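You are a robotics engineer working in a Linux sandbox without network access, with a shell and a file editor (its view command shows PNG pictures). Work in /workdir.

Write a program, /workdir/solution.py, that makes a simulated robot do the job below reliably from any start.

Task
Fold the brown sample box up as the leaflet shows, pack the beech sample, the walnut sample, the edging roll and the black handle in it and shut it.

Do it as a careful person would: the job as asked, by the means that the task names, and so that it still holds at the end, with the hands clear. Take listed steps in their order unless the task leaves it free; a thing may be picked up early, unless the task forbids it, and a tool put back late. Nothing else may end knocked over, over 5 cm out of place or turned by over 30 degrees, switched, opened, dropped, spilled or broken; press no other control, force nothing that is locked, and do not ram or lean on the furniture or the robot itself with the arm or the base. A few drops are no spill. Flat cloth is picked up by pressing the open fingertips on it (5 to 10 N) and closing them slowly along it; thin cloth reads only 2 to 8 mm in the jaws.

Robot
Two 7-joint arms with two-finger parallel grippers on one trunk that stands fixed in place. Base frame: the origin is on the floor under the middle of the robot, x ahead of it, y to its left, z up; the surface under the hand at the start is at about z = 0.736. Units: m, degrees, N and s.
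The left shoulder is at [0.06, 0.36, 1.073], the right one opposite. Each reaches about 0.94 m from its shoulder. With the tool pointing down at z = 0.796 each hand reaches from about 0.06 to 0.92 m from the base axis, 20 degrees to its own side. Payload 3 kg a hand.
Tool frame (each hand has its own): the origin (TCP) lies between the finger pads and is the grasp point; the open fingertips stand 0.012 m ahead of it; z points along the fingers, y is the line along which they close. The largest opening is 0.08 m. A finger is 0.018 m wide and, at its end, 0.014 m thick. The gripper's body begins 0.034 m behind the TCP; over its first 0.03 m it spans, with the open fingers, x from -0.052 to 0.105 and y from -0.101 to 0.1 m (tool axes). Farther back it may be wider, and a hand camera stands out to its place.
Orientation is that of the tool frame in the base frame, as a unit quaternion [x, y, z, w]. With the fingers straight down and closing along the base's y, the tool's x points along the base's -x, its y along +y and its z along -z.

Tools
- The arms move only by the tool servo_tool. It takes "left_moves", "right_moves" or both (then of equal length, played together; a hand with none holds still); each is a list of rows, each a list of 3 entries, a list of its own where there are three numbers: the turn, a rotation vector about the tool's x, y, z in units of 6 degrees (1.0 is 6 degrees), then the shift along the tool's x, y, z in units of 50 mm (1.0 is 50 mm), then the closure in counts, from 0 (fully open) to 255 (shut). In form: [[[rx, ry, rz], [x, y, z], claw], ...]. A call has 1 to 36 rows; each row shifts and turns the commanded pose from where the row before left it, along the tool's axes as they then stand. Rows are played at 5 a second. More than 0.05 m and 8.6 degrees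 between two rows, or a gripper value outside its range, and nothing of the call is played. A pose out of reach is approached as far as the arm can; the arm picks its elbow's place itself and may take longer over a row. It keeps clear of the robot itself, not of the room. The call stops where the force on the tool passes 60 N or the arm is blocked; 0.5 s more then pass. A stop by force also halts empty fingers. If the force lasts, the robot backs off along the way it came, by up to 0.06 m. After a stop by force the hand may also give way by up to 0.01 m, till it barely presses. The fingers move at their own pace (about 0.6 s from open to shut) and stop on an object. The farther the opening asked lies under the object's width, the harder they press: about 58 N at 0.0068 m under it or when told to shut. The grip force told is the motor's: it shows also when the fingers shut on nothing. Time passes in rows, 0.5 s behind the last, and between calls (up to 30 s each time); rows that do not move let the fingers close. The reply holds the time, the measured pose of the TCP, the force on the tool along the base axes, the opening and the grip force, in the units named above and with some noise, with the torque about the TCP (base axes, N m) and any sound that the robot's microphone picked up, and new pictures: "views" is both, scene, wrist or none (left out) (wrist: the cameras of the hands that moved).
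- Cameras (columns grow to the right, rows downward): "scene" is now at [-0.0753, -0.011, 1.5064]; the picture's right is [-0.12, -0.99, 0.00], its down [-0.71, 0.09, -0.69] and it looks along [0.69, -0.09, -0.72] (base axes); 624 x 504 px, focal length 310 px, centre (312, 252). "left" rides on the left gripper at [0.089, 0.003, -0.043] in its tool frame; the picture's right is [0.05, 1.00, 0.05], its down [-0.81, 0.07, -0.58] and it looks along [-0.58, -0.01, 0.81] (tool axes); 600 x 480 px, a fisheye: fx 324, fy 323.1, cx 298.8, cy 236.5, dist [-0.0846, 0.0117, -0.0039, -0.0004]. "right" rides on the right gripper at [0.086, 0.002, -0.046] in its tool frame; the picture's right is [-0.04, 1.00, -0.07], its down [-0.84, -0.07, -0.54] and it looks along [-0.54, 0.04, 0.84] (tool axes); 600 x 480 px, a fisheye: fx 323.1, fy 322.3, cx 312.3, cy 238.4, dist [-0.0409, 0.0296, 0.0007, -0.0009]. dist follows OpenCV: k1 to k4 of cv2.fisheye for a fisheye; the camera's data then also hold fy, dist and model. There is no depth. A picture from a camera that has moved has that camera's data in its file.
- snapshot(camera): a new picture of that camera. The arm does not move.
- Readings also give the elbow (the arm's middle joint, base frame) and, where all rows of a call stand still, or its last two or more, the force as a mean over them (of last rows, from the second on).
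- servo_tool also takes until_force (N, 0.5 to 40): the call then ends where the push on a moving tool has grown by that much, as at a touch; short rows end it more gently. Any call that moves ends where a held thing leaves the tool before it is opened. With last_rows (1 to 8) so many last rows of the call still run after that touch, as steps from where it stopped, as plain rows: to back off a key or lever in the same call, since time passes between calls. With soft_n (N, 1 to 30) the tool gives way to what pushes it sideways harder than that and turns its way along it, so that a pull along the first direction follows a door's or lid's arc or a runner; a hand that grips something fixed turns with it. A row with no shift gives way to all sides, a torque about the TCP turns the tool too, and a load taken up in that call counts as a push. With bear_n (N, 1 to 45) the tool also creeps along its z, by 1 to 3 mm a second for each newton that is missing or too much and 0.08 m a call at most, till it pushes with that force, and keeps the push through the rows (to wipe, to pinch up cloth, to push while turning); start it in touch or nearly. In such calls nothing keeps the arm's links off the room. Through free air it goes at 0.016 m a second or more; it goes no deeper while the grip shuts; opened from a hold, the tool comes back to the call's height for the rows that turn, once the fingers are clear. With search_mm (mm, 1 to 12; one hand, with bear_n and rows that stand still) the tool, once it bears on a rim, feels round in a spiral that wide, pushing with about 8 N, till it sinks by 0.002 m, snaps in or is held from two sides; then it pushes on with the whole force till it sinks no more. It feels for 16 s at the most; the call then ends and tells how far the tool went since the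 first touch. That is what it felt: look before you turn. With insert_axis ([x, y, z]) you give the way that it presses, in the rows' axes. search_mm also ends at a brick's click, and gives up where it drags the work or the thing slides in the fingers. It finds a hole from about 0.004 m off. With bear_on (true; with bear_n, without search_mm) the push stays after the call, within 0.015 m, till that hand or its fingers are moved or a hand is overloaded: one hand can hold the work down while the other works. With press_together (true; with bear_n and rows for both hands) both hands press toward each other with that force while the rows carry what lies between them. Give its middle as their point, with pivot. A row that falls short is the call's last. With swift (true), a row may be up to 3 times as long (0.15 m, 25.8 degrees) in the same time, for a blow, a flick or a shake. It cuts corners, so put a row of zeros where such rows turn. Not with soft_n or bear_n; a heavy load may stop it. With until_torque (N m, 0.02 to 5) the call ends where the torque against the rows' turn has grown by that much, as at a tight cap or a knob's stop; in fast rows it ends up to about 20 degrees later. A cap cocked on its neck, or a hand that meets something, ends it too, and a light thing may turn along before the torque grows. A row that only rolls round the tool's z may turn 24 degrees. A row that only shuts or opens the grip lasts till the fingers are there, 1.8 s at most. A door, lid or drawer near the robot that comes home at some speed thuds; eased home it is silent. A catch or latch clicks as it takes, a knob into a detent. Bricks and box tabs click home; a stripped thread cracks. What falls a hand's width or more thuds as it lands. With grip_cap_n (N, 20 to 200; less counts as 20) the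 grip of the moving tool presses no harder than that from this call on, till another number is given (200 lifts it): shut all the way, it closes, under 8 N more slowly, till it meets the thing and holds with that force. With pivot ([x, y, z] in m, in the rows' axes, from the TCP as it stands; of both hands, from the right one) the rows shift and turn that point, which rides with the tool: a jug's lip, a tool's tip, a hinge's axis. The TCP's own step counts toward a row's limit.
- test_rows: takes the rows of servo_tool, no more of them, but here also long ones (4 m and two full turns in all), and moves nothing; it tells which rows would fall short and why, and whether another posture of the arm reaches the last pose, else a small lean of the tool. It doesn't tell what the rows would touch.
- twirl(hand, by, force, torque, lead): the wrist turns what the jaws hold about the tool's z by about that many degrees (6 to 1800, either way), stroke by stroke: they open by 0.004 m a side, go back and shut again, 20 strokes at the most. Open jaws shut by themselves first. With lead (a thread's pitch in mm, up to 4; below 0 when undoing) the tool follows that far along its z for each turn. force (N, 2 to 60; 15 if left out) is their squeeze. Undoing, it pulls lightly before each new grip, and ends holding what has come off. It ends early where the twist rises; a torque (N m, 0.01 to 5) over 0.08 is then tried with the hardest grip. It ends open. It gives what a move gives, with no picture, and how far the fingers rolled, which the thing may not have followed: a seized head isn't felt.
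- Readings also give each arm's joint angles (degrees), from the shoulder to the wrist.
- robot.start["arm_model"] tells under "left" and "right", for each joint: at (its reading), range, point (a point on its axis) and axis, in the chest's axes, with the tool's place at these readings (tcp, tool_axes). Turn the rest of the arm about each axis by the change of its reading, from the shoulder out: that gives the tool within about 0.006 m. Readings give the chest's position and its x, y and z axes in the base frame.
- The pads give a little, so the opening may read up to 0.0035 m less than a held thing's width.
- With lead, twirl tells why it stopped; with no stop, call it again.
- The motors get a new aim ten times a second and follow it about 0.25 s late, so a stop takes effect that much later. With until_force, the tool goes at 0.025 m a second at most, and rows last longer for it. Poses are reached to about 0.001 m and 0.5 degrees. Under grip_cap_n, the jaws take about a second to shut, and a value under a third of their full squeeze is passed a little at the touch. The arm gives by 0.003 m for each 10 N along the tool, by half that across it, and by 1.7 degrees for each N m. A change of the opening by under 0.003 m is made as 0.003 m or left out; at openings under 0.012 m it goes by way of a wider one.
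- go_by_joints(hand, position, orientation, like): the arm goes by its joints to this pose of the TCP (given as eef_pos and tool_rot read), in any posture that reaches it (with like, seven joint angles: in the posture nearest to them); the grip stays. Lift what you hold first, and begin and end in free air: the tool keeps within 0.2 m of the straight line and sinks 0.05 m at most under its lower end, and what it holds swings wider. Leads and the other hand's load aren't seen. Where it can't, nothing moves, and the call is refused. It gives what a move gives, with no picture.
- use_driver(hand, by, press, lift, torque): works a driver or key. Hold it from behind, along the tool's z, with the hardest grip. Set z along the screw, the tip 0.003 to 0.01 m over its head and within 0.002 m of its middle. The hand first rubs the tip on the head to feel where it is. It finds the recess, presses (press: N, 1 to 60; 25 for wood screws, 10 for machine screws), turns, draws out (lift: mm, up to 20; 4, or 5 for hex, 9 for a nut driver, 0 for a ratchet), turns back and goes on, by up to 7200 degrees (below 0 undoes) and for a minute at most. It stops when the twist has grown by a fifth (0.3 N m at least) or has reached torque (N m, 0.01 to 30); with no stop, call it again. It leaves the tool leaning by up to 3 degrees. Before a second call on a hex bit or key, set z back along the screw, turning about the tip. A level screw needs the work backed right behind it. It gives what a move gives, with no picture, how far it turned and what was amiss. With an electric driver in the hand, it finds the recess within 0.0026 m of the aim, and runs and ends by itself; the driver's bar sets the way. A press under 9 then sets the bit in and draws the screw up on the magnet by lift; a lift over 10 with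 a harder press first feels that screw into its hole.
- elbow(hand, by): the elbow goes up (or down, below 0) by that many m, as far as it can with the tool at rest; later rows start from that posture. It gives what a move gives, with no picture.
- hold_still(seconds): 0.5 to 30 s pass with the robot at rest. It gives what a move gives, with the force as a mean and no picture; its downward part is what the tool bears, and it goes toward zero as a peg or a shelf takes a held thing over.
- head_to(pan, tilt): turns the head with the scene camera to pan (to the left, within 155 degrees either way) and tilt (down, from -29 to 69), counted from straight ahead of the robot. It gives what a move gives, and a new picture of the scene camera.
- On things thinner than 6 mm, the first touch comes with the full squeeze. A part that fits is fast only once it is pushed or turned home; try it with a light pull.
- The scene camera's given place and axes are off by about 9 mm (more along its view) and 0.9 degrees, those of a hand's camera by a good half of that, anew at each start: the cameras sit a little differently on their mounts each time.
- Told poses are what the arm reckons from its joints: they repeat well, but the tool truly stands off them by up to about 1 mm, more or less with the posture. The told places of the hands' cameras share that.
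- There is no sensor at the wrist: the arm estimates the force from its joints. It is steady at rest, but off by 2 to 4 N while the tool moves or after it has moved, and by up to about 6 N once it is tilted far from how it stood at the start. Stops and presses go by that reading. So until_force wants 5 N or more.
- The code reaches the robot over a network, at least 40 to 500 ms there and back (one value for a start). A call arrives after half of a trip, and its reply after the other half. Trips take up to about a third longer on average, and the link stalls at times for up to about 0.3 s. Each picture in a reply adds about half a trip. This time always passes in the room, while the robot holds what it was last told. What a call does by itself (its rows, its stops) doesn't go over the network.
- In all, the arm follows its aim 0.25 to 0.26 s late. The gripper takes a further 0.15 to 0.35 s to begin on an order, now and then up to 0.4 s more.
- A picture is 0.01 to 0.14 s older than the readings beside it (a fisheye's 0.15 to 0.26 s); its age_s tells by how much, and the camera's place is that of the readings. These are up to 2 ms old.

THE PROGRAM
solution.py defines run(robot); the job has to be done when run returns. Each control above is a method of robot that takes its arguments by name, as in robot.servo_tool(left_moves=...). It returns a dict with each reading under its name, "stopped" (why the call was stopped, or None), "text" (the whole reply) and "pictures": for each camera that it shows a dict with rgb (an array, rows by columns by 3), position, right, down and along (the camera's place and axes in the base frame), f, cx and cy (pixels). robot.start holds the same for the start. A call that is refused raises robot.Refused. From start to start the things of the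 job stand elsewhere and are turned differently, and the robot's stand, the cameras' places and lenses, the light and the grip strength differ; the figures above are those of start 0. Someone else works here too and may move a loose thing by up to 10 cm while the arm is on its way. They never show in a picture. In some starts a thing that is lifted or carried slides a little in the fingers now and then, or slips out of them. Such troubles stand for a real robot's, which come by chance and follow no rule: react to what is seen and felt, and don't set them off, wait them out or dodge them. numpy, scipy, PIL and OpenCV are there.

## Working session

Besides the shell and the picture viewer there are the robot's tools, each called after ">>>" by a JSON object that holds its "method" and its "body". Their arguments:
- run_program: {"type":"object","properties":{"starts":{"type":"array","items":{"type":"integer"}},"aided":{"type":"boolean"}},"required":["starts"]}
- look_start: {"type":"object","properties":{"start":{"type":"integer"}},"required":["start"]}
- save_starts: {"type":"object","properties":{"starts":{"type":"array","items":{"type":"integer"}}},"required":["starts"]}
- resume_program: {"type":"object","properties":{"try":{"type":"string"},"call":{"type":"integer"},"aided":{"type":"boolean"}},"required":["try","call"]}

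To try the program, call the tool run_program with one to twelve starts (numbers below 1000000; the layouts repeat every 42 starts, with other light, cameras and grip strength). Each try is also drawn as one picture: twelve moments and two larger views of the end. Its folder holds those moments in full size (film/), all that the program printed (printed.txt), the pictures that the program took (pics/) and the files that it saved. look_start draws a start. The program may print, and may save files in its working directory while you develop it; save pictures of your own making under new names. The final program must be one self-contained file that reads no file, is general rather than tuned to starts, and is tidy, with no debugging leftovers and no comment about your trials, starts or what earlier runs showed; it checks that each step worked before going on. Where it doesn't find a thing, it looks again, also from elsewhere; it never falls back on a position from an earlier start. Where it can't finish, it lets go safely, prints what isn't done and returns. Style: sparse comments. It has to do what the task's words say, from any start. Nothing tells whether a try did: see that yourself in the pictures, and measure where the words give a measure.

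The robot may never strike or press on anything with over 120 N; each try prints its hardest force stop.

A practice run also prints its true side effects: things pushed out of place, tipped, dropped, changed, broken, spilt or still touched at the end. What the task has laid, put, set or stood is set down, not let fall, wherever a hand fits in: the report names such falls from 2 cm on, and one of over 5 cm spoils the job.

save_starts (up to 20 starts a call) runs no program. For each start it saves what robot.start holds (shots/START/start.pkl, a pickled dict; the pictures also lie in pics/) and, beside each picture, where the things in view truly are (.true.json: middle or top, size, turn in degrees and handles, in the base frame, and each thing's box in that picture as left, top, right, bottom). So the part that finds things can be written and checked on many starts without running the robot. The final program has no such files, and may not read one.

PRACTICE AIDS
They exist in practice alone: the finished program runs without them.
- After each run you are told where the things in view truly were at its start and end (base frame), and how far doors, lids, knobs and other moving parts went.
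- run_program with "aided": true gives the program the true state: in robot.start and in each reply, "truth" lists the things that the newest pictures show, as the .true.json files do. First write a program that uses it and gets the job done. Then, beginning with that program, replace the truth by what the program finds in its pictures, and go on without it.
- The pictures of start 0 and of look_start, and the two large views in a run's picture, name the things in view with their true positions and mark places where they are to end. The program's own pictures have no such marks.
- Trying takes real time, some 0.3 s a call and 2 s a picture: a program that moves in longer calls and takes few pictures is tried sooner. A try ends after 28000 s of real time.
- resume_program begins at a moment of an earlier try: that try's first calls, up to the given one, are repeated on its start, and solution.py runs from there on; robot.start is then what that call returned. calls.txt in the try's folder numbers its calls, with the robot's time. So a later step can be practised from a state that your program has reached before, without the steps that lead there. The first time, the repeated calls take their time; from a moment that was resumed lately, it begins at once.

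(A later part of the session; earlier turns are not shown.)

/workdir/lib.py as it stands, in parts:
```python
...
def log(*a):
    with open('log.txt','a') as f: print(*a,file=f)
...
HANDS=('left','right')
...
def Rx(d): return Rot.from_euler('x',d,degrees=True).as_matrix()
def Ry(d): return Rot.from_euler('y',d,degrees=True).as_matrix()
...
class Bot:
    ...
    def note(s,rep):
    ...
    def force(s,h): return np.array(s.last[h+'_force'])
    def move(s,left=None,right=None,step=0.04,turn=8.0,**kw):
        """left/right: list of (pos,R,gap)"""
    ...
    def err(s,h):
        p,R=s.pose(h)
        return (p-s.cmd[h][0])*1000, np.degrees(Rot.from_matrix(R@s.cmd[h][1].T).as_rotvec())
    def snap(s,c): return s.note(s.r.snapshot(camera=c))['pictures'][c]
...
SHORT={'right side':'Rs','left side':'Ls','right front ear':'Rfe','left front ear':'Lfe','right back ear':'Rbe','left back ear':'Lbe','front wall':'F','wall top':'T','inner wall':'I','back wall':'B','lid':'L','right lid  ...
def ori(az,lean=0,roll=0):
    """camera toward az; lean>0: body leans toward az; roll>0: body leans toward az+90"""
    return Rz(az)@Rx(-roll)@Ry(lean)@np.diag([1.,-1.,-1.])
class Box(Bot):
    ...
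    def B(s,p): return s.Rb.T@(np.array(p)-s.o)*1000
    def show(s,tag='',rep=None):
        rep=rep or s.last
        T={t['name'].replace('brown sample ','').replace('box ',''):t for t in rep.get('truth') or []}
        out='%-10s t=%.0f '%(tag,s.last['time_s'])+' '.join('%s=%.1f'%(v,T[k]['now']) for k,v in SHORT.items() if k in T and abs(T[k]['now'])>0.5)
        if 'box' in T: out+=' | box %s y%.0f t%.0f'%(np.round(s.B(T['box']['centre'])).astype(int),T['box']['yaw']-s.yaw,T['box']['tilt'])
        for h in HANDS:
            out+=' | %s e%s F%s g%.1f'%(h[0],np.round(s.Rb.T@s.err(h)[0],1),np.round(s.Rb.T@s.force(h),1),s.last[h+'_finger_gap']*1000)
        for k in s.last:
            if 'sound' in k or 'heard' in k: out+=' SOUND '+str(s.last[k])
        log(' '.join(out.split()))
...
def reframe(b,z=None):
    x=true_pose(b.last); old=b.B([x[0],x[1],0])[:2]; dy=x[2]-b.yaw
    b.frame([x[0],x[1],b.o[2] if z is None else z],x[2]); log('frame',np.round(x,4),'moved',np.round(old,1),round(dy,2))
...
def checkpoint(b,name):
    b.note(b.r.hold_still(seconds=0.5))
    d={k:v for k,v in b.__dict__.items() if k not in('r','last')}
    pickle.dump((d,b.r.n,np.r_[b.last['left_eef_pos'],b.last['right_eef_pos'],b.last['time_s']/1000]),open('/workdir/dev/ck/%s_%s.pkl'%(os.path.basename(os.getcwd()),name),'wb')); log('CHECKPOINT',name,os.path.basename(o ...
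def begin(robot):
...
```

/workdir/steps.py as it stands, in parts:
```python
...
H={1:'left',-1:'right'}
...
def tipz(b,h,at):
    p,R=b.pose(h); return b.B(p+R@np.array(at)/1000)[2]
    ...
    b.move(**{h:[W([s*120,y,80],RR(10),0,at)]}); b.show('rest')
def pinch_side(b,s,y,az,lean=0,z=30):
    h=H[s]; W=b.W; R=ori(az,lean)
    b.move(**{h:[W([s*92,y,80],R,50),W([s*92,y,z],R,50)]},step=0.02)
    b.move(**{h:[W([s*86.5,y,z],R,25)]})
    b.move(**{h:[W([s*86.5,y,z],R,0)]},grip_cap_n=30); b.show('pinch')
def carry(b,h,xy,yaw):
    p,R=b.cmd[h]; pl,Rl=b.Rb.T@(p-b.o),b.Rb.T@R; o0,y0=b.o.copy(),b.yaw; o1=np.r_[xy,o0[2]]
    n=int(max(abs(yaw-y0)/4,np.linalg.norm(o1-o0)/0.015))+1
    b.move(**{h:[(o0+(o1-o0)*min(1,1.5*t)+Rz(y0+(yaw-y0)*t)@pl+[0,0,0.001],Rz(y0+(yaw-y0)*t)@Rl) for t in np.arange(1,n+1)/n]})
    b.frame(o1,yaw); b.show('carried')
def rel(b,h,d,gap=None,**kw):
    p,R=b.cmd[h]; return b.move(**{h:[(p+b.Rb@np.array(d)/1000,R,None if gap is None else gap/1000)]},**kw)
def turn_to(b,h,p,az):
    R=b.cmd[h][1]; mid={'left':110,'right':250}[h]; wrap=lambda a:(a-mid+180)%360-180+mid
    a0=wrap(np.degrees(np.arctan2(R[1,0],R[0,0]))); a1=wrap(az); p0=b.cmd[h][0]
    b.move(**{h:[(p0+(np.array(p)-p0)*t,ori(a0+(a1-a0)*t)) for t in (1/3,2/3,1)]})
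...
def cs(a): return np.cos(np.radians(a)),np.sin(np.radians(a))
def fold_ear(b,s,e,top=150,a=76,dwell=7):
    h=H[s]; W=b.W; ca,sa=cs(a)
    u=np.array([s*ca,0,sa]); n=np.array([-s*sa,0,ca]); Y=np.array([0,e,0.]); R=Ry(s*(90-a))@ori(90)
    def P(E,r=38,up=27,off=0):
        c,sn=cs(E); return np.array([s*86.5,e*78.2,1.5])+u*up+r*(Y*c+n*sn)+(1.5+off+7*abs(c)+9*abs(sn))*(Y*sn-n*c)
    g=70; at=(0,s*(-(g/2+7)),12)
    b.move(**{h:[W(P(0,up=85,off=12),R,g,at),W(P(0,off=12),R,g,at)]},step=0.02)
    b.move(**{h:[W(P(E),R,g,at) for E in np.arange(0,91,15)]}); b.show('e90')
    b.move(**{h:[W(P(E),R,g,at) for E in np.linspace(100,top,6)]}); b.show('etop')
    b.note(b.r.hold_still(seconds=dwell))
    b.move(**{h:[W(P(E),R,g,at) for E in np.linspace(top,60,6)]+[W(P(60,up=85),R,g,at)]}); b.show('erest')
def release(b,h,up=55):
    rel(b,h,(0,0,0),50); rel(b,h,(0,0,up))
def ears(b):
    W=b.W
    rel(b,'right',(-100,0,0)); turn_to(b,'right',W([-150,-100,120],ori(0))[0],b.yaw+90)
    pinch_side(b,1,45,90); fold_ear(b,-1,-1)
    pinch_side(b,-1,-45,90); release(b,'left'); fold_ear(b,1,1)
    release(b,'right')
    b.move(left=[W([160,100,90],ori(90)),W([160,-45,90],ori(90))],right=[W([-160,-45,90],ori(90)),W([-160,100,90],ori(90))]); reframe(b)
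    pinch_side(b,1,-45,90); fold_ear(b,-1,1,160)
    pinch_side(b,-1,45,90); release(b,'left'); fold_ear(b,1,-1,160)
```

>>> {"method": "resume_program", "body": {"try": "018_start7", "call": 41, "aided": true}}

```text
start 7: the program ran to its end; ended at 189 s after 45 calls; force stops 0; side effects: sb box left side is still touched; picture: runs/019_start7/film.png
truly, at the start (base frame, m): brown sample box middle [0.569, 0.203, 0.751], turned 99.0 degrees; beech sample middle [0.769, -0.117, 0.759], turned -88.0 degrees; brown sample box inside top [0.567, 0.203, 0.752], turned 99.0 degrees; walnut sample middle [0.618, -0.124, 0.759], turned -23.0 degrees; edging roll middle [0.514, -0.207, 0.759], turned 138.0 degrees; black handle middle [0.734, -0.243, 0.756], turned 36.0 degrees; brown sample box right front ear middle [0.657, 0.33, 0.751], turned to -0.0 degrees (shut 90.0, open 0.0); brown sample box right side middle [0.551, 0.313, 0.751], turned to 0.0 degrees (shut 90.0, open 0.0); brown sample box front wall middle [0.674, 0.22, 0.751], turned to -0.0 degrees (shut 90.0, open 0.0); brown sample box wall top middle [0.701, 0.225, 0.751], turned to -0.0 degrees (shut 90.0, open 0.0); brown sample box inner wall middle [0.728, 0.229, 0.751], turned to 0.0 degrees (shut 90.0, open 0.0); brown sample box right back ear middle [0.446, 0.296, 0.751], turned to 0.0 degrees (shut 90.0, open 0.0); brown sample box back wall middle [0.464, 0.186, 0.751], turned to -0.0 degrees (shut 90.0, open 0.0); brown sample box left front ear middle [0.693, 0.111, 0.751], turned to -0.0 degrees (shut 90.0, open 0.0); brown sample box left side middle [0.587, 0.093, 0.751], turned to 0.0 degrees (shut 90.0, open 0.0); brown sample box left back ear middle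 [0.482, 0.077, 0.751], turned to 0.0 degrees (shut 90.0, open 0.0)
truly, at the end (base frame, m): brown sample box middle [0.552, 0.103, 0.751], turned 90.0 degrees; beech sample middle [0.769, -0.117, 0.759], turned -88.0 degrees; brown sample box inside top [0.551, 0.103, 0.753], turned 90.0 degrees; walnut sample middle [0.618, -0.124, 0.759], turned -23.0 degrees; edging roll middle [0.514, -0.207, 0.759], turned 138.0 degrees; black handle middle [0.734, -0.243, 0.756], turned 36.0 degrees; brown sample box left back ear middle [0.474, 0.044, 0.776], turned to 90.5 degrees (shut 90.0, open 0.0); brown sample box left side middle [0.552, 0.016, 0.776], turned to 89.7 degrees (shut 90.0, open 0.0); brown sample box right front ear middle [0.63, 0.17, 0.784], turned to 92.1 degrees (shut 90.0, open 0.0); brown sample box back wall middle [0.446, 0.103, 0.751], turned to 0.0 degrees (shut 90.0, open 0.0); brown sample box right side middle [0.553, 0.198, 0.774], turned to 70.1 degrees (shut 90.0, open 0.0); brown sample box left front ear middle [0.633, 0.045, 0.776], turned to 84.7 degrees (shut 90.0, open 0.0); brown sample box front wall middle [0.659, 0.103, 0.751], turned to 0.1 degrees (shut 90.0, open 0.0); brown sample box wall top middle [0.687, 0.103, 0.751], turned to -0.0 degrees (shut 90.0, open 0.0); brown sample box right back ear middle [0.472, 0.172, 0.783], turned to 85.1 degrees (shut 90.0, open 0.0); brown sample box inner wall middle [0.714, 0.102, 0.751], turned to 0.0 degrees (shut 90.0, open 0.0)
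truly, parts that move: brown sample box right front ear turns from 90 (shut) to 0 (open) degrees: -0 at the start, -0 to 155.5 on the way, 92.1 at the end; brown sample box right side turns from 90 (shut) to 0 (open) degrees: 0 at the start, 0 to 129.8 on the way, 70.1 at the end; brown sample box front wall turns from 90 (shut) to 0 (open) degrees: -0 at the start, -0 to 0.2 on the way, 0.1 at the end; brown sample box wall top turns from 90 (shut) to 0 (open) degrees: -0 at the start, -0 to -0 on the way, -0 at the end; brown sample box inner wall turns from 90 (shut) to 0 (open) degrees: 0 at the start, 0 to 0 on the way, 0 at the end; brown sample box right back ear turns from 90 (shut) to 0 (open) degrees: 0 at the start, 0 to 145 on the way, 85.1 at the end; brown sample box back wall turns from 90 (shut) to 0 (open) degrees: -0 at the start, -0 to -0 on the way, 0 at the end; brown sample box left front ear turns from 90 (shut) to 0 (open) degrees: -0 at the start, -0 to 144.3 on the way, 84.7 at the end
```

```bash
cd /workdir; dev/p 1
```

```text
== /workdir/runs/019_start7
resumed 018_start7_s2.pkl
pinch t=96 Rs=89.5 Ls=75.6 | box [-1 0 2] y0 t0 | l e[-0. 0.2 1.3] F[ 1.3 0. -1.7] g2.8 | r e[0.7 0.2 0.4] F[-0. 0.3 -0.3] g31.9
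e90 t=101 Rs=89.7 Ls=84.7 Lfe=88.8 | box [0 0 2] y0 t0 | l e[-0.1 0.4 1.3] F[ 0.9 1.2 -1.7] g2.8 | r e[0.1 0.2 0.3] F[ 0.5 -1.4 -1.1] g69.8
etop t=103 Rs=89.4 Ls=71.1 Lfe=144.3 | box [-1 0 2] y0 t0 | l e[-0.1 0.3 1.3] F[ 1.3 0.7 -0.3] g2.8 | r e[0.6 0.4 1.6] F[ 2.8 -0.9 -0.6] g69.8
erest t=113 Rs=89.5 Ls=70.7 Lfe=84.9 | box [-1 0 2] y0 t0 | l e[-0.1 0.2 1.4] F[ 1.4 0.8 -1. ] g2.8 | r e[0.1 0.2 0.4] F[ 1.7 0.7 -0.2] g69.8
pinch t=118 Rs=89.9 Ls=89.9 Lfe=84.9 | box [0 0 2] y0 t0 | l e[0.5 0.2 1.3] F[ 2.8 0.6 -0.1] g2.8 | r e[-0.1 -0.3 0.8] F[-2. 1.2 -0.1] g2.8
e90 t=126 Rs=83.8 Ls=89.7 Lfe=84.9 Rbe=89.5 | box [1 0 2] y0 t0 | l e[-0.3 0.2 1. ] F[ 1.2 0.6 -0.8] g70.1 | r e[ 0.3 -0.2 0.8] F[-1.1 0.7 0.2] g2.8
etop t=128 Rs=71.5 Ls=89.5 Lfe=84.9 Rbe=145.0 | box [ 1 -1 2] y0 t0 | l e[-0. 0.4 1. ] F[ 0.8 1. -0.2] g70.1 | r e[ 0.2 -0.2 0.9] F[-0.2 0.9 -0.2] g2.8
erest t=138 Rs=70.3 Ls=89.5 Lfe=84.9 Rbe=85.1 | box [1 0 2] y0 t0 | l e[-0.3 1.3 1. ] F[ 0.8 -0.6 -0.7] g70.1 | r e[ 0.2 -0.1 0.8] F[-0.4 2.1 1.8] g2.8
frame [ 0.5512  0.1021 89.9856] moved [ 1.  -0.2] 0.01
pinch t=147 Rs=89.9 Ls=75.6 Lfe=84.7 Rbe=85.1 | box [ 0 -1 2] y0 t0 | l e[0.4 0.7 1.1] F[ 1.5 -0.7 -0.9] g2.8 | r e[0.5 0. 0.9] F[ 0.6 -0.2 -0.8] g49.6
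e90 t=151 Rs=90.0 Ls=83.6 Lfe=84.7 Rbe=85.1 Lbe=88.5 | box [ 0 -1 2] y0 t0 | l e[0.4 0.7 1.1] F[ 1.9 -0.6 -0.8] g2.8 | r e[0.2 0.3 0.4] F[ 0.7 1. -0.9] g69.8
etop t=153 Rs=89.8 Ls=70.6 Lfe=84.7 Rbe=85.1 Lbe=154.3 | box [ 0 -2 2] y0 t0 | l e[0.4 0.7 1.1] F[ 1.8 0. -0.5] g2.8 | r e[0.7 0.8 1. ] F[ 1.3 1.1 -0.6] g69.8
erest t=163 Rs=89.8 Ls=70.0 Rbe=85.1 Lbe=90.5 | box [ 0 -2 2] y0 t0 | l e[0.5 0.7 1.1] F[ 1.4 0.4 -0.4] g2.8 | r e[0.1 0.9 0.6] F[ 1.1 0.6 -0.2] g69.8
pinch t=168 Rs=90.0 Ls=90.0 Lfe=84.7 Rbe=85.1 Lbe=90.5 | box [ 1 -1 2] y0 t0 | l e[0.6 0.7 1.1] F[ 1.8 0.5 -0.4] g2.8 | r e[0.3 0.3 0.8] F[-2. 0.2 -0.1] g2.8
e90 t=176 Rs=85.4 Ls=90.0 Rfe=90.1 Lfe=84.7 Rbe=85.1 Lbe=90.5 | box [1 0 2] y0 t0 | l e[0.6 0.4 0.8] F[ 1.1 -2.4 -0.7] g69.4 | r e[0.6 0.7 0.8] F[-0.1 1.3 -0.4] g2.8
etop t=178 Rs=70.2 Ls=89.9 Rfe=155.5 Lfe=84.7 Rbe=85.1 Lbe=90.5 | box [ 1 -1 2] y0 t0 | l e[0. 1. 1.4] F[ 0.4 -2.8 0. ] g69.8 | r e[0.5 0.3 0.8] F[-0. 0.4 -0.3] g2.8
erest t=188 Rs=70.1 Ls=89.9 Rfe=92.1 Lfe=84.7 Rbe=85.1 Lbe=90.5 | box [ 1 -1 2] y0 t0 | l e[0.2 1.1 0.3] F[ 1.7 -0.9 -0.4] g69.8 | r e[0.4 0.2 0.8] F[-0.4 0.2 1.2] g2.8
CHECKPOINT ears 019_start7 call 84
```

```bash
cd /workdir; cat >> steps.py <<'E'
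def front(b,verbose=True):
    W=b.W; h='left'
    release(b,'right',20); pinch_side(b,-1,45,90,20); rel(b,'right',(0,0,-4),step=0.002)
    rel(b,h,(30,-30,40)); turn_to(b,h,W([40,-200,120],ori(0))[0],b.yaw); b.snap('scene')
    g=44; at=(0,-(g/2+14),12); x=0; RR=lambda r:Rx(r)@ori(0)
    b.move(left=[W([x,-194,60],RR(0),g,at),W([x,-194,8],RR(0),g,at)])
    b.move(left=[W([x,-194,-2],RR(0),g,at)],step=0.004); z=tipz(b,h,at); b.show('table %.1f'%z)
    r=102-4
    b.move(left=[W([x,-191,z],RR(0),g,at),W([x,-81.6-r,z-0.2],RR(0),g,at)],step=0.003); b.show('pre')
    def P(t):
        r=np.interp(t,[0,25,60,90],[98,97,88,81]); c,s=cs(t)
        return W([np.interp(t,[30,90],[x,30]),-81.6-r*c,z+r*s],RR(min(30,t*0.4)),g,at)
    for a in (0,30,60):
        b.move(left=[P(t) for t in np.arange(a+5,a+31,5)]); b.show('t%d'%(a+30))
    x=30
    def Q(y,z,r,g): return W([x,y,z],RR(r),g,(0,g/2,12))
    for q in [(-108,44,30,44),(-85,36,30,44),(-85,34,22,39),(-85,32,15,34),(-85,28,0,30),(-85,24,0,25),(-84.5,22,0,20),(-84,20,0,16)]:
        b.move(left=[Q(*q)],step=0.006,turn=4); b.show(str(q))
    b.snap('left')
    b.move(left=[W([x,-78.5,20],RR(0),0)]*5); b.show('pinch')
    b.move(left=[W([x,-78.5,20],RR(0),40)]*3); b.show('open')
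E
cat > solution.py <<'E'
import sys
sys.path.insert(0,'/workdir')
from steps import *
def run(robot):
    b=begin(robot)
    try:
        front(b); rel(b,'left',(0,0,80)); release(b,'right'); b.show('end'); checkpoint(b,'front'); b.snap('scene'); b.snap('left')
    except Stop: pass
E
```

```text
(no output)
```

>>> {"method": "resume_program", "body": {"try": "019_start7", "call": 84, "aided": true}}

```text
start 7: the program ran to its end; ended at 204 s after 11 calls; force stops 1, the hardest at 60 N; side effects: sb box left side is still touched; picture: runs/020_start7/film.png
truly, at the start (base frame, m): brown sample box middle [0.569, 0.203, 0.751], turned 99.0 degrees; beech sample middle [0.769, -0.117, 0.759], turned -88.0 degrees; brown sample box inside top [0.567, 0.203, 0.752], turned 99.0 degrees; walnut sample middle [0.618, -0.124, 0.759], turned -23.0 degrees; edging roll middle [0.514, -0.207, 0.759], turned 138.0 degrees; black handle middle [0.734, -0.243, 0.756], turned 36.0 degrees; brown sample box right front ear middle [0.657, 0.33, 0.751], turned to -0.0 degrees (shut 90.0, open 0.0); brown sample box right side middle [0.551, 0.313, 0.751], turned to 0.0 degrees (shut 90.0, open 0.0); brown sample box front wall middle [0.674, 0.22, 0.751], turned to -0.0 degrees (shut 90.0, open 0.0); brown sample box wall top middle [0.701, 0.225, 0.751], turned to -0.0 degrees (shut 90.0, open 0.0); brown sample box inner wall middle [0.728, 0.229, 0.751], turned to 0.0 degrees (shut 90.0, open 0.0); brown sample box right back ear middle [0.446, 0.296, 0.751], turned to 0.0 degrees (shut 90.0, open 0.0); brown sample box back wall middle [0.464, 0.186, 0.751], turned to -0.0 degrees (shut 90.0, open 0.0); brown sample box left front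 ear middle [0.693, 0.111, 0.751], turned to -0.0 degrees (shut 90.0, open 0.0); brown sample box left side middle [0.587, 0.093, 0.751], turned to 0.0 degrees (shut 90.0, open 0.0); brown sample box left back ear middle [0.482, 0.077, 0.751], turned to 0.0 degrees (shut 90.0, open 0.0)
truly, at the end (base frame, m): brown sample box middle [0.553, 0.104, 0.751], turned 90.0 degrees; beech sample middle [0.769, -0.117, 0.759], turned -88.0 degrees; brown sample box inside top [0.551, 0.104, 0.753], turned 90.0 degrees; walnut sample middle [0.618, -0.124, 0.759], turned -23.0 degrees; edging roll middle [0.514, -0.207, 0.759], turned 138.0 degrees; black handle middle [0.734, -0.243, 0.756], turned 36.0 degrees; brown sample box left back ear middle [0.474, 0.045, 0.776], turned to 90.5 degrees (shut 90.0, open 0.0); brown sample box left side middle [0.552, 0.017, 0.776], turned to 89.4 degrees (shut 90.0, open 0.0); brown sample box inner wall middle [0.714, 0.103, 0.751], turned to 0.0 degrees (shut 90.0, open 0.0); brown sample box wall top middle [0.687, 0.103, 0.751], turned to -0.0 degrees (shut 90.0, open 0.0); brown sample box back wall middle [0.446, 0.104, 0.751], turned to 0.0 degrees (shut 90.0, open 0.0); brown sample box front wall middle [0.659, 0.103, 0.751], turned to 0.0 degrees (shut 90.0, open 0.0); brown sample box left front ear middle [0.633, 0.046, 0.776], turned to 84.7 degrees (shut 90.0, open 0.0); brown sample box right back ear middle [0.472, 0.173, 0.783], turned to 85.0 degrees (shut 90.0, open 0.0); leaflet middle [0.936, 0.168, 0.882], turned -99.0 degrees; brown sample box left lid wing middle [0.342, 0.004, 0.751], turned to 0.3 degrees (shut 90.0, open 0.0)
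truly, parts that move: brown sample box right front ear turns from 90 (shut) to 0 (open) degrees: -0 at the start, -0 to 155.5 on the way, 92.1 at the end; brown sample box right side turns from 90 (shut) to 0 (open) degrees: 0 at the start, 0 to 90 on the way, 70.1 at the end; brown sample box front wall turns from 90 (shut) to 0 (open) degrees: -0 at the start, -0 to 0.2 on the way, 0 at the end; brown sample box wall top turns from 90 (shut) to 0 (open) degrees: -0 at the start, -0 to -0 on the way, -0 at the end; brown sample box inner wall turns from 90 (shut) to 0 (open) degrees: 0 at the start, 0 to 0 on the way, 0 at the end; brown sample box right back ear turns from 90 (shut) to 0 (open) degrees: 0 at the start, 0 to 145 on the way, 85 at the end; brown sample box back wall turns from 90 (shut) to 0 (open) degrees: -0 at the start, -0 to -0 on the way, 0 at the end; brown sample box left front ear turns from 90 (shut) to 0 (open) degrees: -0 at the start, -0 to 144.3 on the way, 84.7 at the end
```

```bash
cd /workdir; dev/p 1
```

```text
== /workdir/runs/020_start7
resumed 019_start7_ears.pkl
pinch t=197 Rs=70.1 Ls=89.3 Rfe=92.1 Lfe=84.7 Rbe=85.0 Lbe=90.5 | box [ 2 -1 2] y0 t0 | l e[0.3 0.8 0.7] F[ 1.3 -0.3 0.3] g69.8 | r e[0.8 0.7 0.4] F[ 1. 0. -1.] g2.8
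STOP stopped in row 4 (left hand): the force on the tool passed its limit at 60 N (the readings are from after the 
stop t=204 Ls=89.5 Rfe=92.1 Lfe=84.7 Rbe=85.0 Lbe=90.5 | box [ 2 -2 2] y0 t0 | l e[0. 0. 0.] F[ 1.3 0.1 -1.5] g57.7 | r e[0.9 0.4 4.2] F[-0.5 2.4 1.7] g2.8
```

```bash
cd /workdir; sed -i "s/        front(b); rel/        reframe(b); rel(b,'left',(30,0,30)); carry(b,'right',(0.47,0.10),90); front(b); rel/" solution.py
```

```text
(no output)
```

>>> {"method": "resume_program", "body": {"try": "019_start7", "call": 84, "aided": true}}

```text
start 7: the program ran to its end; ended at 237 s after 34 calls; force stops 0; side effects: none; picture: runs/021_start7/film.png
truly, at the start (base frame, m): brown sample box middle [0.569, 0.203, 0.751], turned 99.0 degrees; beech sample middle [0.769, -0.117, 0.759], turned -88.0 degrees; brown sample box inside top [0.567, 0.203, 0.752], turned 99.0 degrees; walnut sample middle [0.618, -0.124, 0.759], turned -23.0 degrees; edging roll middle [0.514, -0.207, 0.759], turned 138.0 degrees; black handle middle [0.734, -0.243, 0.756], turned 36.0 degrees; brown sample box right front ear middle [0.657, 0.33, 0.751], turned to -0.0 degrees (shut 90.0, open 0.0); brown sample box right side middle [0.551, 0.313, 0.751], turned to 0.0 degrees (shut 90.0, open 0.0); brown sample box front wall middle [0.674, 0.22, 0.751], turned to -0.0 degrees (shut 90.0, open 0.0); brown sample box wall top middle [0.701, 0.225, 0.751], turned to -0.0 degrees (shut 90.0, open 0.0); brown sample box inner wall middle [0.728, 0.229, 0.751], turned to 0.0 degrees (shut 90.0, open 0.0); brown sample box right back ear middle [0.446, 0.296, 0.751], turned to 0.0 degrees (shut 90.0, open 0.0); brown sample box back wall middle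 [0.464, 0.186, 0.751], turned to -0.0 degrees (shut 90.0, open 0.0); brown sample box left front ear middle [0.693, 0.111, 0.751], turned to -0.0 degrees (shut 90.0, open 0.0); brown sample box left side middle [0.587, 0.093, 0.751], turned to 0.0 degrees (shut 90.0, open 0.0); brown sample box left back ear middle [0.482, 0.077, 0.751], turned to 0.0 degrees (shut 90.0, open 0.0)
truly, at the end (base frame, m): brown sample box middle [0.468, 0.102, 0.751], turned 90.0 degrees; beech sample middle [0.769, -0.117, 0.759], turned -88.0 degrees; brown sample box inside top [0.467, 0.102, 0.753], turned 90.0 degrees; walnut sample middle [0.618, -0.124, 0.759], turned -23.0 degrees; edging roll middle [0.514, -0.207, 0.759], turned 138.0 degrees; black handle middle [0.734, -0.243, 0.756], turned 36.0 degrees; brown sample box left back ear middle [0.39, 0.037, 0.781], turned to 90.4 degrees (shut 90.0, open 0.0); brown sample box left side middle [0.468, 0.01, 0.775], turned to 76.3 degrees (shut 90.0, open 0.0); brown sample box right front ear middle [0.547, 0.17, 0.784], turned to 89.0 degrees (shut 90.0, open 0.0); brown sample box front wall middle [0.575, 0.102, 0.751], turned to 0.0 degrees (shut 90.0, open 0.0); brown sample box left front ear middle [0.549, 0.038, 0.782], turned to 84.7 degrees (shut 90.0, open 0.0); brown sample box wall top middle [0.603, 0.102, 0.751], turned to 5.5 degrees (shut 90.0, open 0.0); brown sample box right side middle [0.469, 0.197, 0.774], turned to 70.0 degrees (shut 90.0, open 0.0); brown sample box inner wall middle [0.63, 0.102, 0.753], turned to -1.6 degrees (shut 90.0, open 0.0); brown sample box back wall middle [0.362, 0.103, 0.751], turned to 0.0 degrees (shut 90.0, open 0.0); brown sample box right back ear middle [0.388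, 0.172, 0.783], turned to 85.0 degrees (shut 90.0, open 0.0)
truly, parts that move: brown sample box right front ear turns from 90 (shut) to 0 (open) degrees: -0 at the start, -0 to 92.1 on the way, 89 at the end; brown sample box right side turns from 90 (shut) to 0 (open) degrees: 0 at the start, 0 to 70.1 on the way, 70 at the end; brown sample box front wall turns from 90 (shut) to 0 (open) degrees: -0 at the start, -0 to 14.6 on the way, 0 at the end; brown sample box wall top turns from 90 (shut) to 0 (open) degrees: -0 at the start, -0 to 16.8 on the way, 5.5 at the end; brown sample box inner wall turns from 90 (shut) to 0 (open) degrees: 0 at the start, -1.6 to 14.4 on the way, -1.6 at the end; brown sample box right back ear turns from 90 (shut) to 0 (open) degrees: 0 at the start, 0 to 85.1 on the way, 85 at the end; brown sample box back wall turns from 90 (shut) to 0 (open) degrees: -0 at the start, -0 to -0 on the way, 0 at the end; brown sample box left front ear turns from 90 (shut) to 0 (open) degrees: -0 at the start, -0 to 84.7 on the way, 84.7 at the end
```

```bash
cd /workdir; dev/p 1
```

```text
== /workdir/runs/021_start7
resumed 019_start7_ears.pkl
frame [ 0.5524  0.1029 89.9248] moved [ 0.8 -1.2] -0.06
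carried t=192 Rs=70.1 Ls=89.5 Rfe=92.1 Lfe=84.7 Rbe=85.1 Lbe=90.5 | box [1 0 2] y0 t0 | l e[0.3 1. 0.5] F[ 0.7 0.1 -0.4] g69.8 | r e[1. 0.4 0.6] F[ 0. -0.5 0.1] g2.8
pinch t=200 Rs=70.1 Ls=89.6 Rfe=92.0 Lfe=84.7 Rbe=85.0 Lbe=90.4 | box [1 1 2] y0 t0 | l e[0.3 1. 0.5] F[ 0.7 -1.2 0.7] g69.8 | r e[0.8 0.5 1. ] F[-0.6 1. 1.9] g2.8
table -0.0 t=208 Ls=89.9 Rfe=92.0 Lfe=84.7 Rbe=85.0 Lbe=90.4 | box [2 1 2] y0 t0 | l e[0.3 0.3 1.9] F[1.6 1.3 2.4] g45.6 | r e[1.1 0.4 4.7] F[-2.8 0.3 9.7] g2.8
pre t=210 Ls=89.9 Rfe=92.0 Lfe=84.7 Rbe=85.0 Lbe=90.4 F=0.9 | box [2 2 2] y0 t0 | l e[ 2.3 -2.5 1.9] F[ 2.7 -9.2 -1.4] g45.0 | r e[1.5 1.1 4.6] F[-1.9 2.7 8.4] g2.8
t30 t=212 Ls=89.9 Rfe=92.0 Lfe=84.7 Rbe=85.0 Lbe=90.4 F=14.6 T=16.8 I=14.4 | box [2 3 2] y0 t0 | l e[ 1.8 -1.3 2.1] F[ 3.9 -8.2 0.6] g45.0 | r e[1.5 1.4 4.6] F[-2.2 2.8 9.4] g2.8
t60 t=214 Ls=89.7 Rfe=92.0 Lfe=84.7 Rbe=85.0 Lbe=90.4 T=5.5 I=-1.6 | box [2 3 2] y0 t0 | l e[0.7 1.1 1.3] F[ 1.1 -1. -2. ] g45.6 | r e[1.5 1.3 4.4] F[-1.5 3.4 9.4] g2.8
t90 t=216 Rs=70.1 Ls=89.7 Rfe=92.0 Lfe=84.7 Rbe=85.0 Lbe=90.4 T=5.5 I=-1.6 | box [2 2 2] y0 t0 | l e[0.4 0.9 0.8] F[ 0.9 -1.3 -0.3] g45.6 | r e[1.5 1.2 4.4] F[-0.9 2. 8.6] g2.8
(-108, 44, 30, 44) t=217 Rs=70.1 Ls=89.7 Rfe=92.0 Lfe=84.7 Rbe=85.0 Lbe=90.4 T=5.5 I=-1.6 | box [2 2 2] y0 t0 | l e[0.3 0.9 1. ] F[ 1.3 -1.5 -0.8] g45.6 | r e[1.5 1.1 4.3] F[-0.7 2.5 8.2] g2.8
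(-85, 36, 30, 44) t=219 Rs=70.1 Ls=89.7 Rfe=92.0 Lfe=84.7 Rbe=85.0 Lbe=90.4 T=5.5 I=-1.6 | box [2 2 2] y0 t0 | l e[0.1 0.6 0.8] F[ 1.8 0. -1. ] g45.6 | r e[1.5 1.1 4.3] F[-1. 1.5 9.1] g2.8
(-85, 34, 22, 39) t=220 Rs=70.1 Ls=89.7 Rfe=92.0 Lfe=84.7 Rbe=85.0 Lbe=90.4 T=5.5 I=-1.6 | box [2 2 2] y0 t0 | l e[0.5 0.5 0.5] F[ 0.8 -0.2 -0.8] g38.7 | r e[1.6 1.1 4.2] F[-0.3 1.8 7.9] g2.8
(-85, 32, 15, 34) t=222 Rs=70.1 Ls=89.6 Rfe=92.0 Lfe=84.7 Rbe=85.0 Lbe=90.4 T=5.5 I=-1.6 | box [2 2 2] y0 t0 | l e[0. 1.2 1.2] F[ 1.2 -0.7 -1.1] g33.5 | r e[1.6 1. 4.2] F[-1.4 1.9 8.8] g2.8
(-85, 28, 0, 30) t=223 Rs=70.1 Ls=89.6 Rfe=92.0 Lfe=84.7 Rbe=85.0 Lbe=90.4 T=5.5 I=-1.6 | box [2 2 2] y0 t0 | l e[0.9 1.1 1.2] F[ 1.2 -0.4 -0.1] g30.7 | r e[1.5 1. 4.1] F[-0.1 1.7 6.6] g2.8
(-85, 24, 0, 25) t=224 Rs=70.1 Ls=89.6 Rfe=92.0 Lfe=84.7 Rbe=85.0 Lbe=90.4 T=5.5 I=-1.6 | box [2 2 2] y0 t0 | l e[0.2 1.1 1.1] F[ 2.4 -0.9 0.2] g26.7 | r e[1.6 0.9 4.1] F[-1.3 1.6 8.4] g2.8
(-84.5, 22, 0, 20) t=226 Rs=70.1 Ls=89.6 Rfe=92.0 Lfe=84.7 Rbe=85.0 Lbe=90.4 T=5.5 I=-1.6 | box [2 2 2] y0 t0 | l e[0.3 1.4 1.1] F[ 1.2 -1.6 1. ] g19.5 | r e[1.6 0.9 4.1] F[-1.4 1.3 7.9] g2.8
(-84, 20, 0, 16) t=227 Rs=70.1 Ls=89.5 Rfe=92.0 Lfe=84.7 Rbe=85.0 Lbe=90.4 T=5.5 I=-1.6 | box [2 2 2] y0 t0 | l e[0.4 0.9 0.4] F[1.1 0.6 0.3] g15.5 | r e[1.7 0.9 4.1] F[-0.6 1.8 7.1] g2.8
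pinch t=229 Rs=70.1 Ls=89.5 Rfe=88.9 Lfe=84.7 Rbe=85.0 Lbe=90.4 T=5.5 I=-1.6 | box [2 2 2] y0 t0 | l e[0.6 0.9 1. ] F[ 0.5 0.6 -0.2] g2.5 | r e[1.7 0.8 4.1] F[-1.3 1.8 9.1] g2.8
open t=230 Rs=70.0 Ls=89.5 Rfe=89.0 Lfe=84.7 Rbe=85.0 Lbe=90.4 T=5.5 I=-1.6 | box [2 2 2] y0 t0 | l e[0.5 0.9 1.1] F[ 0.9 1. -0.2] g39.4 | r e[1.6 0.8 4. ] F[-0.3 1.5 7.5] g2.8
end t=235 Rs=70.0 Ls=76.3 Rfe=89.0 Lfe=84.7 Rbe=85.0 Lbe=90.4 T=5.5 I=-1.6 | box [2 2 2] y0 t0 | l e[0.4 0.9 0.8] F[ 1.5 -0.3 -1. ] g39.4 | r e[0.1 0.1 0.6] F[ 0.2 -0.7 -0.7] g49.9
CHECKPOINT front 021_start7 call 116
```

```bash
cd /workdir; python3 - <<'E'
s=open('lib.py').read()
a=s.index("        out='%-10s t=%.0f '"); e=s.index("PIV={")
s=s[:a]+"""        old=s.__dict__.setdefault('old',{})
        def ch(k,v,tol):
            if k in old and np.max(np.abs(np.array(v)-old[k]))<tol: return False
            old[k]=np.array(v); return True
        out='%s t%.0f '%(tag,s.last['time_s'])+' '.join('%s=%.0f'%(v,T[k]['now']) for k,v in SHORT.items() if k in T and ch(k,T[k]['now'],1))
        if 'box' in T:
            v=[*s.B(T['box']['centre']),T['box']['yaw']-s.yaw,T['box']['tilt']]
            if ch('box',v,1.3): out+=' box %.0f %.0f %.0f y%.0f t%.0f'%tuple(v)
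        for h in HANDS:
            e=s.Rb.T@s.err(h)[0]; F=s.Rb.T@s.force(h); g=s.last[h+'_finger_gap']*1000
            if ch(h+'e',e,0.9): out+=' %s:e %.1f %.1f %.1f'%(h[0],*e)
            if ch(h+'F',F,3): out+=' %s:F %.0f %.0f %.0f'%(h[0],*F)
            if ch(h+'g',g,0.4) and abs(g-s.gap[h]*1000)>1.8: out+=' %s:g%.1f'%(h[0],g)
        log(' '.join(out.split()))
"""+s[e:]
open('lib.py','w').write(s)
s=open('steps.py').read()
s=s.replace("""def pinch_side(b,s,y,az,lean=0,z=30):
    h=H[s]; W=b.W; R=ori(az,lean)
    b.move(**{h:[W([s*92,y,80],R,50),W([s*92,y,z],R,50)]},step=0.02)
    b.move(**{h:[W([s*86.5,y,z],R,25)]})
    b.move(**{h:[W([s*86.5,y,z],R,0)]},grip_cap_n=30); b.show('pinch')""","""def pinch_side(b,s,y,az,lean=0,z=30,a=90,h=None):
    h=h or H[s]; W=b.W; R=Ry(s*(90-a))@ori(az,lean); x=86.5+(z-1.5)/np.tan(np.radians(a))
    b.move(**{h:[W([s*95,y,80],R,50),W([s*92,y,z],R,50)]},step=0.02)
    b.move(**{h:[W([s*x,y,z],R,25)]})
    b.move(**{h:[W([s*x,y,z],R,0)]},grip_cap_n=30); b.show('pinch')""")
s=s.replace("top=150,a=76","top=160,a=76").replace("pinch_side(b,-1,45,90,20)","pinch_side(b,-1,45,90,20,a=80)")
s=s.replace("def ears(b):\n    W=b.W\n","def ears(b):\n    W=b.W\n").replace("    pinch_side(b,1,45,90); fold_ear(b,-1,-1)","    pinch_side(b,1,45,90); carry(b,'left',(0.47,0.1),90); fold_ear(b,-1,-1)")
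open('steps.py','w').write(s)
E
cat > solution.py <<'E'
import sys
sys.path.insert(0,'/workdir')
from steps import *
def run(robot):
    b=begin(robot)
    try:
        b.snap('scene'); ears(b); reframe(b); checkpoint(b,'ears')
        front(b); rel(b,'left',(0,0,80)); release(b,'right'); b.show('end'); checkpoint(b,'front'); b.snap('scene'); b.snap('left')
    except Stop: pass
E
```

```text
(no output)
```

>>> {"method": "resume_program", "body": {"try": "018_start7", "call": 41, "aided": true}}

```text
start 7: the program ran to its end; ended at 239 s after 76 calls; force stops 0; side effects: none; picture: runs/022_start7/film.png
truly, at the start (base frame, m): brown sample box middle [0.569, 0.203, 0.751], turned 99.0 degrees; beech sample middle [0.769, -0.117, 0.759], turned -88.0 degrees; brown sample box inside top [0.567, 0.203, 0.752], turned 99.0 degrees; walnut sample middle [0.618, -0.124, 0.759], turned -23.0 degrees; edging roll middle [0.514, -0.207, 0.759], turned 138.0 degrees; black handle middle [0.734, -0.243, 0.756], turned 36.0 degrees; brown sample box right front ear middle [0.657, 0.33, 0.751], turned to -0.0 degrees (shut 90.0, open 0.0); brown sample box right side middle [0.551, 0.313, 0.751], turned to 0.0 degrees (shut 90.0, open 0.0); brown sample box front wall middle [0.674, 0.22, 0.751], turned to -0.0 degrees (shut 90.0, open 0.0); brown sample box wall top middle [0.701, 0.225, 0.751], turned to -0.0 degrees (shut 90.0, open 0.0); brown sample box inner wall middle [0.728, 0.229, 0.751], turned to 0.0 degrees (shut 90.0, open 0.0); brown sample box right back ear middle [0.446, 0.296, 0.751], turned to 0.0 degrees (shut 90.0, open 0.0); brown sample box back wall middle [0.464, 0.186, 0.751], turned to -0.0 degrees (shut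 90.0, open 0.0); brown sample box left front ear middle [0.693, 0.111, 0.751], turned to -0.0 degrees (shut 90.0, open 0.0); brown sample box left side middle [0.587, 0.093, 0.751], turned to 0.0 degrees (shut 90.0, open 0.0); brown sample box left back ear middle [0.482, 0.077, 0.751], turned to 0.0 degrees (shut 90.0, open 0.0)
truly, at the end (base frame, m): brown sample box middle [0.471, 0.104, 0.751], turned 90.0 degrees; beech sample middle [0.769, -0.117, 0.759], turned -88.0 degrees; brown sample box inside top [0.469, 0.105, 0.753], turned 90.0 degrees; walnut sample middle [0.618, -0.124, 0.759], turned -23.0 degrees; edging roll middle [0.514, -0.207, 0.759], turned 138.0 degrees; black handle middle [0.734, -0.243, 0.756], turned 36.0 degrees; brown sample box left back ear middle [0.393, 0.039, 0.781], turned to 90.7 degrees (shut 90.0, open 0.0); brown sample box left side middle [0.47, 0.012, 0.775], turned to 76.3 degrees (shut 90.0, open 0.0); brown sample box right front ear middle [0.55, 0.172, 0.784], turned to 89.8 degrees (shut 90.0, open 0.0); brown sample box front wall middle [0.577, 0.104, 0.751], turned to 0.4 degrees (shut 90.0, open 0.0); brown sample box left front ear middle [0.548, 0.04, 0.782], turned to 90.8 degrees (shut 90.0, open 0.0); brown sample box wall top middle [0.605, 0.104, 0.752], turned to 5.8 degrees (shut 90.0, open 0.0); brown sample box right side middle [0.472, 0.2, 0.774], turned to 69.6 degrees (shut 90.0, open 0.0); brown sample box inner wall middle [0.632, 0.103, 0.754], turned to -1.5 degrees (shut 90.0, open 0.0); brown sample box back wall middle [0.365, 0.105, 0.751], turned to -0.0 degrees (shut 90.0, open 0.0); brown sample box right back ear middle [0.393, 0.174, 0.784], turned to 90.3 degrees (shut 90.0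, open 0.0)
truly, parts that move: brown sample box right front ear turns from 90 (shut) to 0 (open) degrees: -0 at the start, -0 to 155.1 on the way, 89.8 at the end; brown sample box right side turns from 90 (shut) to 0 (open) degrees: 0 at the start, 0 to 90.3 on the way, 69.6 at the end; brown sample box front wall turns from 90 (shut) to 0 (open) degrees: -0 at the start, -0 to 16.3 on the way, 0.4 at the end; brown sample box wall top turns from 90 (shut) to 0 (open) degrees: -0 at the start, -0 to 14.9 on the way, 5.8 at the end; brown sample box inner wall turns from 90 (shut) to 0 (open) degrees: 0 at the start, -1.5 to 13.6 on the way, -1.5 at the end; brown sample box right back ear turns from 90 (shut) to 0 (open) degrees: 0 at the start, 0 to 154.5 on the way, 90.3 at the end; brown sample box back wall turns from 90 (shut) to 0 (open) degrees: -0 at the start, -0.1 to -0 on the way, -0 at the end; brown sample box left front ear turns from 90 (shut) to 0 (open) degrees: -0 at the start, -0 to 154 on the way, 90.8 at the end
```

```bash
cd /workdir; dev/p 1 | tail -22
```

```text
etop t182 Rs=70 Rfe=155 l:F -0 -2 0
erest t192 Rfe=92
frame [ 0.4706  0.1025 89.7535] moved [ 1.6 -1. ] -0.21
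CHECKPOINT ears 022_start7 call 85
pinch t202 Ls=80
table -0.1 t210 l:F 3 2 6 r:e 1.3 -0.1 4.9 r:F -0 2 8
pre t212 F=1 box 2 2 2 y0 t0 l:e 2.3 -3.5 2.4 l:F 3 -9 0 r:e 1.5 0.8 4.8
t30 t214 F=16 T=15 I=14 l:e 1.6 -2.5 3.1 r:F -0 5 9
t60 t216 F=0 T=6 I=-2 l:e -0.2 -0.2 1.4 l:F 1 -1 0
t90 t218
(-108, 44, 30, 44) t219
(-85, 36, 30, 44) t221 r:F -1 2 10
(-85, 34, 22, 39) t222
(-85, 32, 15, 34) t224
(-85, 28, 0, 30) t225
(-85, 24, 0, 25) t226 r:e 1.4 -0.1 4.6
(-84.5, 22, 0, 20) t228
(-84, 20, 0, 16) t229 r:F 1 1 6
pinch t230 Rfe=90 l:g2.5
open t232 box 3 -0 2 y0 t0
end t237 Ls=76 r:e 0.9 0.4 0.6 r:F 0 0 -1
CHECKPOINT front 022_start7 call 115
```

```bash
cd /workdir; python3 - <<'E'
s=open('steps.py').read()
a=s.index("    r=102-4\n"); e=s.index("    for a in (0,30,60):")
s=s[:a]+"""    r=102-2.5
    b.move(left=[W([x,-191,z],RR(0),g,at),W([x,-81.6-r,z-1.2],RR(0),g,at)],step=0.003); b.show('pre')
    A=lambda t,r:W([x,-81.6-r*cs(t)[0],z-1.2+r*cs(t)[1]],RR(t*.5),g,at)
    b.move(left=[A(t,r-t*0.08) for t in (3,6,10,14,18,22)]); b.note(b.r.hold_still(seconds=3)); b.show('lift')
    b.move(left=[A(16,r),A(10,r+2),A(6,r+8),A(4,r+12)]); b.show('set')
    def P(t):
        r=np.interp(t,[5,10,20,40,60,90],[104,98,93,88,84,81]); c,s=cs(t)
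        return W([np.interp(t,[30,90],[x,30]),-81.6-r*c,z+r*s-np.interp(t,[0,40],[6,0])],RR(min(30,t*0.4)),g,at)
"""+s[e:]
open('steps.py','w').write(s)
E
cat > solution.py <<'E'
import sys
sys.path.insert(0,'/workdir')
from steps import *
def run(robot):
    b=begin(robot)
    try:
        front(b); rel(b,'left',(0,0,80)); release(b,'right'); b.show('end'); checkpoint(b,'front'); b.snap('scene'); b.snap('left')
    except Stop: pass
E
```

```text
(no output)
```

>>> {"method": "resume_program", "body": {"try": "022_start7", "call": 85, "aided": true}}

```text
start 7: the program ran to its end; ended at 245 s after 35 calls; force stops 0; side effects: none; picture: runs/023_start7/film.png
truly, at the start (base frame, m): brown sample box middle [0.569, 0.203, 0.751], turned 99.0 degrees; beech sample middle [0.769, -0.117, 0.759], turned -88.0 degrees; brown sample box inside top [0.567, 0.203, 0.752], turned 99.0 degrees; walnut sample middle [0.618, -0.124, 0.759], turned -23.0 degrees; edging roll middle [0.514, -0.207, 0.759], turned 138.0 degrees; black handle middle [0.734, -0.243, 0.756], turned 36.0 degrees; brown sample box right front ear middle [0.657, 0.33, 0.751], turned to -0.0 degrees (shut 90.0, open 0.0); brown sample box right side middle [0.551, 0.313, 0.751], turned to 0.0 degrees (shut 90.0, open 0.0); brown sample box front wall middle [0.674, 0.22, 0.751], turned to -0.0 degrees (shut 90.0, open 0.0); brown sample box wall top middle [0.701, 0.225, 0.751], turned to -0.0 degrees (shut 90.0, open 0.0); brown sample box inner wall middle [0.728, 0.229, 0.751], turned to 0.0 degrees (shut 90.0, open 0.0); brown sample box right back ear middle [0.446, 0.296, 0.751], turned to 0.0 degrees (shut 90.0, open 0.0); brown sample box back wall middle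 [0.464, 0.186, 0.751], turned to -0.0 degrees (shut 90.0, open 0.0); brown sample box left front ear middle [0.693, 0.111, 0.751], turned to -0.0 degrees (shut 90.0, open 0.0); brown sample box left side middle [0.587, 0.093, 0.751], turned to 0.0 degrees (shut 90.0, open 0.0); brown sample box left back ear middle [0.482, 0.077, 0.751], turned to 0.0 degrees (shut 90.0, open 0.0)
truly, at the end (base frame, m): brown sample box middle [0.472, 0.104, 0.751], turned 89.0 degrees; beech sample middle [0.769, -0.117, 0.759], turned -88.0 degrees; brown sample box inside top [0.47, 0.104, 0.753], turned 89.0 degrees; walnut sample middle [0.618, -0.124, 0.759], turned -23.0 degrees; edging roll middle [0.514, -0.207, 0.759], turned 138.0 degrees; black handle middle [0.734, -0.243, 0.756], turned 36.0 degrees; brown sample box left back ear middle [0.394, 0.039, 0.781], turned to 90.7 degrees (shut 90.0, open 0.0); brown sample box left side middle [0.471, 0.011, 0.775], turned to 76.3 degrees (shut 90.0, open 0.0); brown sample box right front ear middle [0.55, 0.171, 0.784], turned to 91.4 degrees (shut 90.0, open 0.0); brown sample box front wall middle [0.578, 0.103, 0.751], turned to 0.0 degrees (shut 90.0, open 0.0); brown sample box left front ear middle [0.549, 0.039, 0.782], turned to 90.8 degrees (shut 90.0, open 0.0); brown sample box wall top middle [0.606, 0.103, 0.751], turned to 0.6 degrees (shut 90.0, open 0.0); brown sample box right side middle [0.473, 0.199, 0.774], turned to 69.9 degrees (shut 90.0, open 0.0); brown sample box back wall middle [0.366, 0.105, 0.751], turned to -0.0 degrees (shut 90.0, open 0.0); brown sample box inner wall middle [0.634, 0.102, 0.752], turned to 0.8 degrees (shut 90.0, open 0.0); brown sample box right back ear middle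 [0.395, 0.174, 0.783], turned to 90.3 degrees (shut 90.0, open 0.0)
truly, parts that move: brown sample box right front ear turns from 90 (shut) to 0 (open) degrees: -0 at the start, -0 to 155.1 on the way, 91.4 at the end; brown sample box right side turns from 90 (shut) to 0 (open) degrees: 0 at the start, 0 to 90.3 on the way, 69.9 at the end; brown sample box front wall turns from 90 (shut) to 0 (open) degrees: -0 at the start, -0 to 11.1 on the way, 0 at the end; brown sample box wall top turns from 90 (shut) to 0 (open) degrees: -0 at the start, -0 to 11.5 on the way, 0.6 at the end; brown sample box inner wall turns from 90 (shut) to 0 (open) degrees: 0 at the start, 0 to 10.6 on the way, 0.8 at the end; brown sample box right back ear turns from 90 (shut) to 0 (open) degrees: 0 at the start, 0 to 154.5 on the way, 90.3 at the end; brown sample box back wall turns from 90 (shut) to 0 (open) degrees: -0 at the start, -0.1 to -0 on the way, -0 at the end; brown sample box left front ear turns from 90 (shut) to 0 (open) degrees: -0 at the start, -0 to 154 on the way, 90.8 at the end
```

```bash
cd /workdir; dev/p 1 | tail -22
```

```text
== /workdir/runs/023_start7
resumed 022_start7_ears.pkl
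pinch t202 Ls=80
table 0.3 t210 l:F 2 1 3 r:e 1.3 -0.3 4.6 r:F -2 0 9
pre t212 l:e 2.1 -3.0 1.9 l:F 3 -8 -1
lift t217 F=11 T=12 I=11 box 2 2 2 y0 t0 r:e 1.4 0.8 4.5 r:F -1 4 8
set t219 F=0 T=1 I=1 l:e -0.0 0.6 1.2 l:F 2 1 -2
t30 t221
t60 t223 box 3 -0 2 y0 t0
t90 t224
(-108, 44, 30, 44) t226 l:F 1 -2 -0
(-85, 36, 30, 44) t228
(-85, 34, 22, 39) t229
(-85, 32, 15, 34) t230 l:F 1 1 -0 r:e 1.4 -0.2 4.1
(-85, 28, 0, 30) t232 r:F 0 0 5
(-85, 24, 0, 25) t233 r:F -2 1 9
(-84.5, 22, 0, 20) t235
(-84, 20, 0, 16) t236 r:F -0 -3 6
pinch t237 l:g2.5 r:F -3 -0 10
open t239 r:e 0.8 -1.1 4.0 r:F 1 -2 4
end t244 Ls=76 r:e 0.6 -0.4 -0.4 r:F 2 0 -2
CHECKPOINT front 023_start7 call 118
```

```bash
cd /workdir; python3 - <<'E'
s=open('steps.py').read()
a=s.index("def front("); e=s.index("    x=30\n")
s=s[:a]+"""def front(b):
    W=b.W; h='left'
    release(b,'right',20); pinch_side(b,-1,45,90,20,a=85); hp=b.cmd['right']
    rel(b,h,(30,-30,40)); turn_to(b,h,W([40,-200,120],ori(0))[0],b.yaw); b.snap('scene')
    RR=lambda r:Rx(r)@ori(0)
    L=lambda x,y,z,r,g:W([x,y,z],RR(r),g,(0,-(g/2+14),12))
    up=lambda d:(hp[0]+b.Rb@[max(d,0)*0.08/1000,0,d/1000],hp[1])
    b.move(left=[L(-30,-195,60,20,0),L(-30,-195,13,20,0)],right=[up(0),up(36)],step=0.015)
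    b.move(left=[L(-30,-178,13,20,0)],step=0.005); b.show('under')
    b.move(left=[L(-30,-173,22,22,0)],right=[up(-4)],step=0.005); b.show('down')
    def P(t):
        r=np.interp(t,[15,40,60,90],[93,88,84,81]); c,s=cs(t)
        return L(np.interp(t,[30,90],[-30,30]),-81.6-r*c,r*s,min(30,t*0.4+17),np.interp(t,[45,85],[0,44]))
    for a in (10,40,70):
        b.move(left=[P(t) for t in np.arange(a+5,min(a+31,91),5)]); b.show('t%d'%(a+30))
"""+s[e:]
open('steps.py','w').write(s)
E
```

```text
(no output)
```

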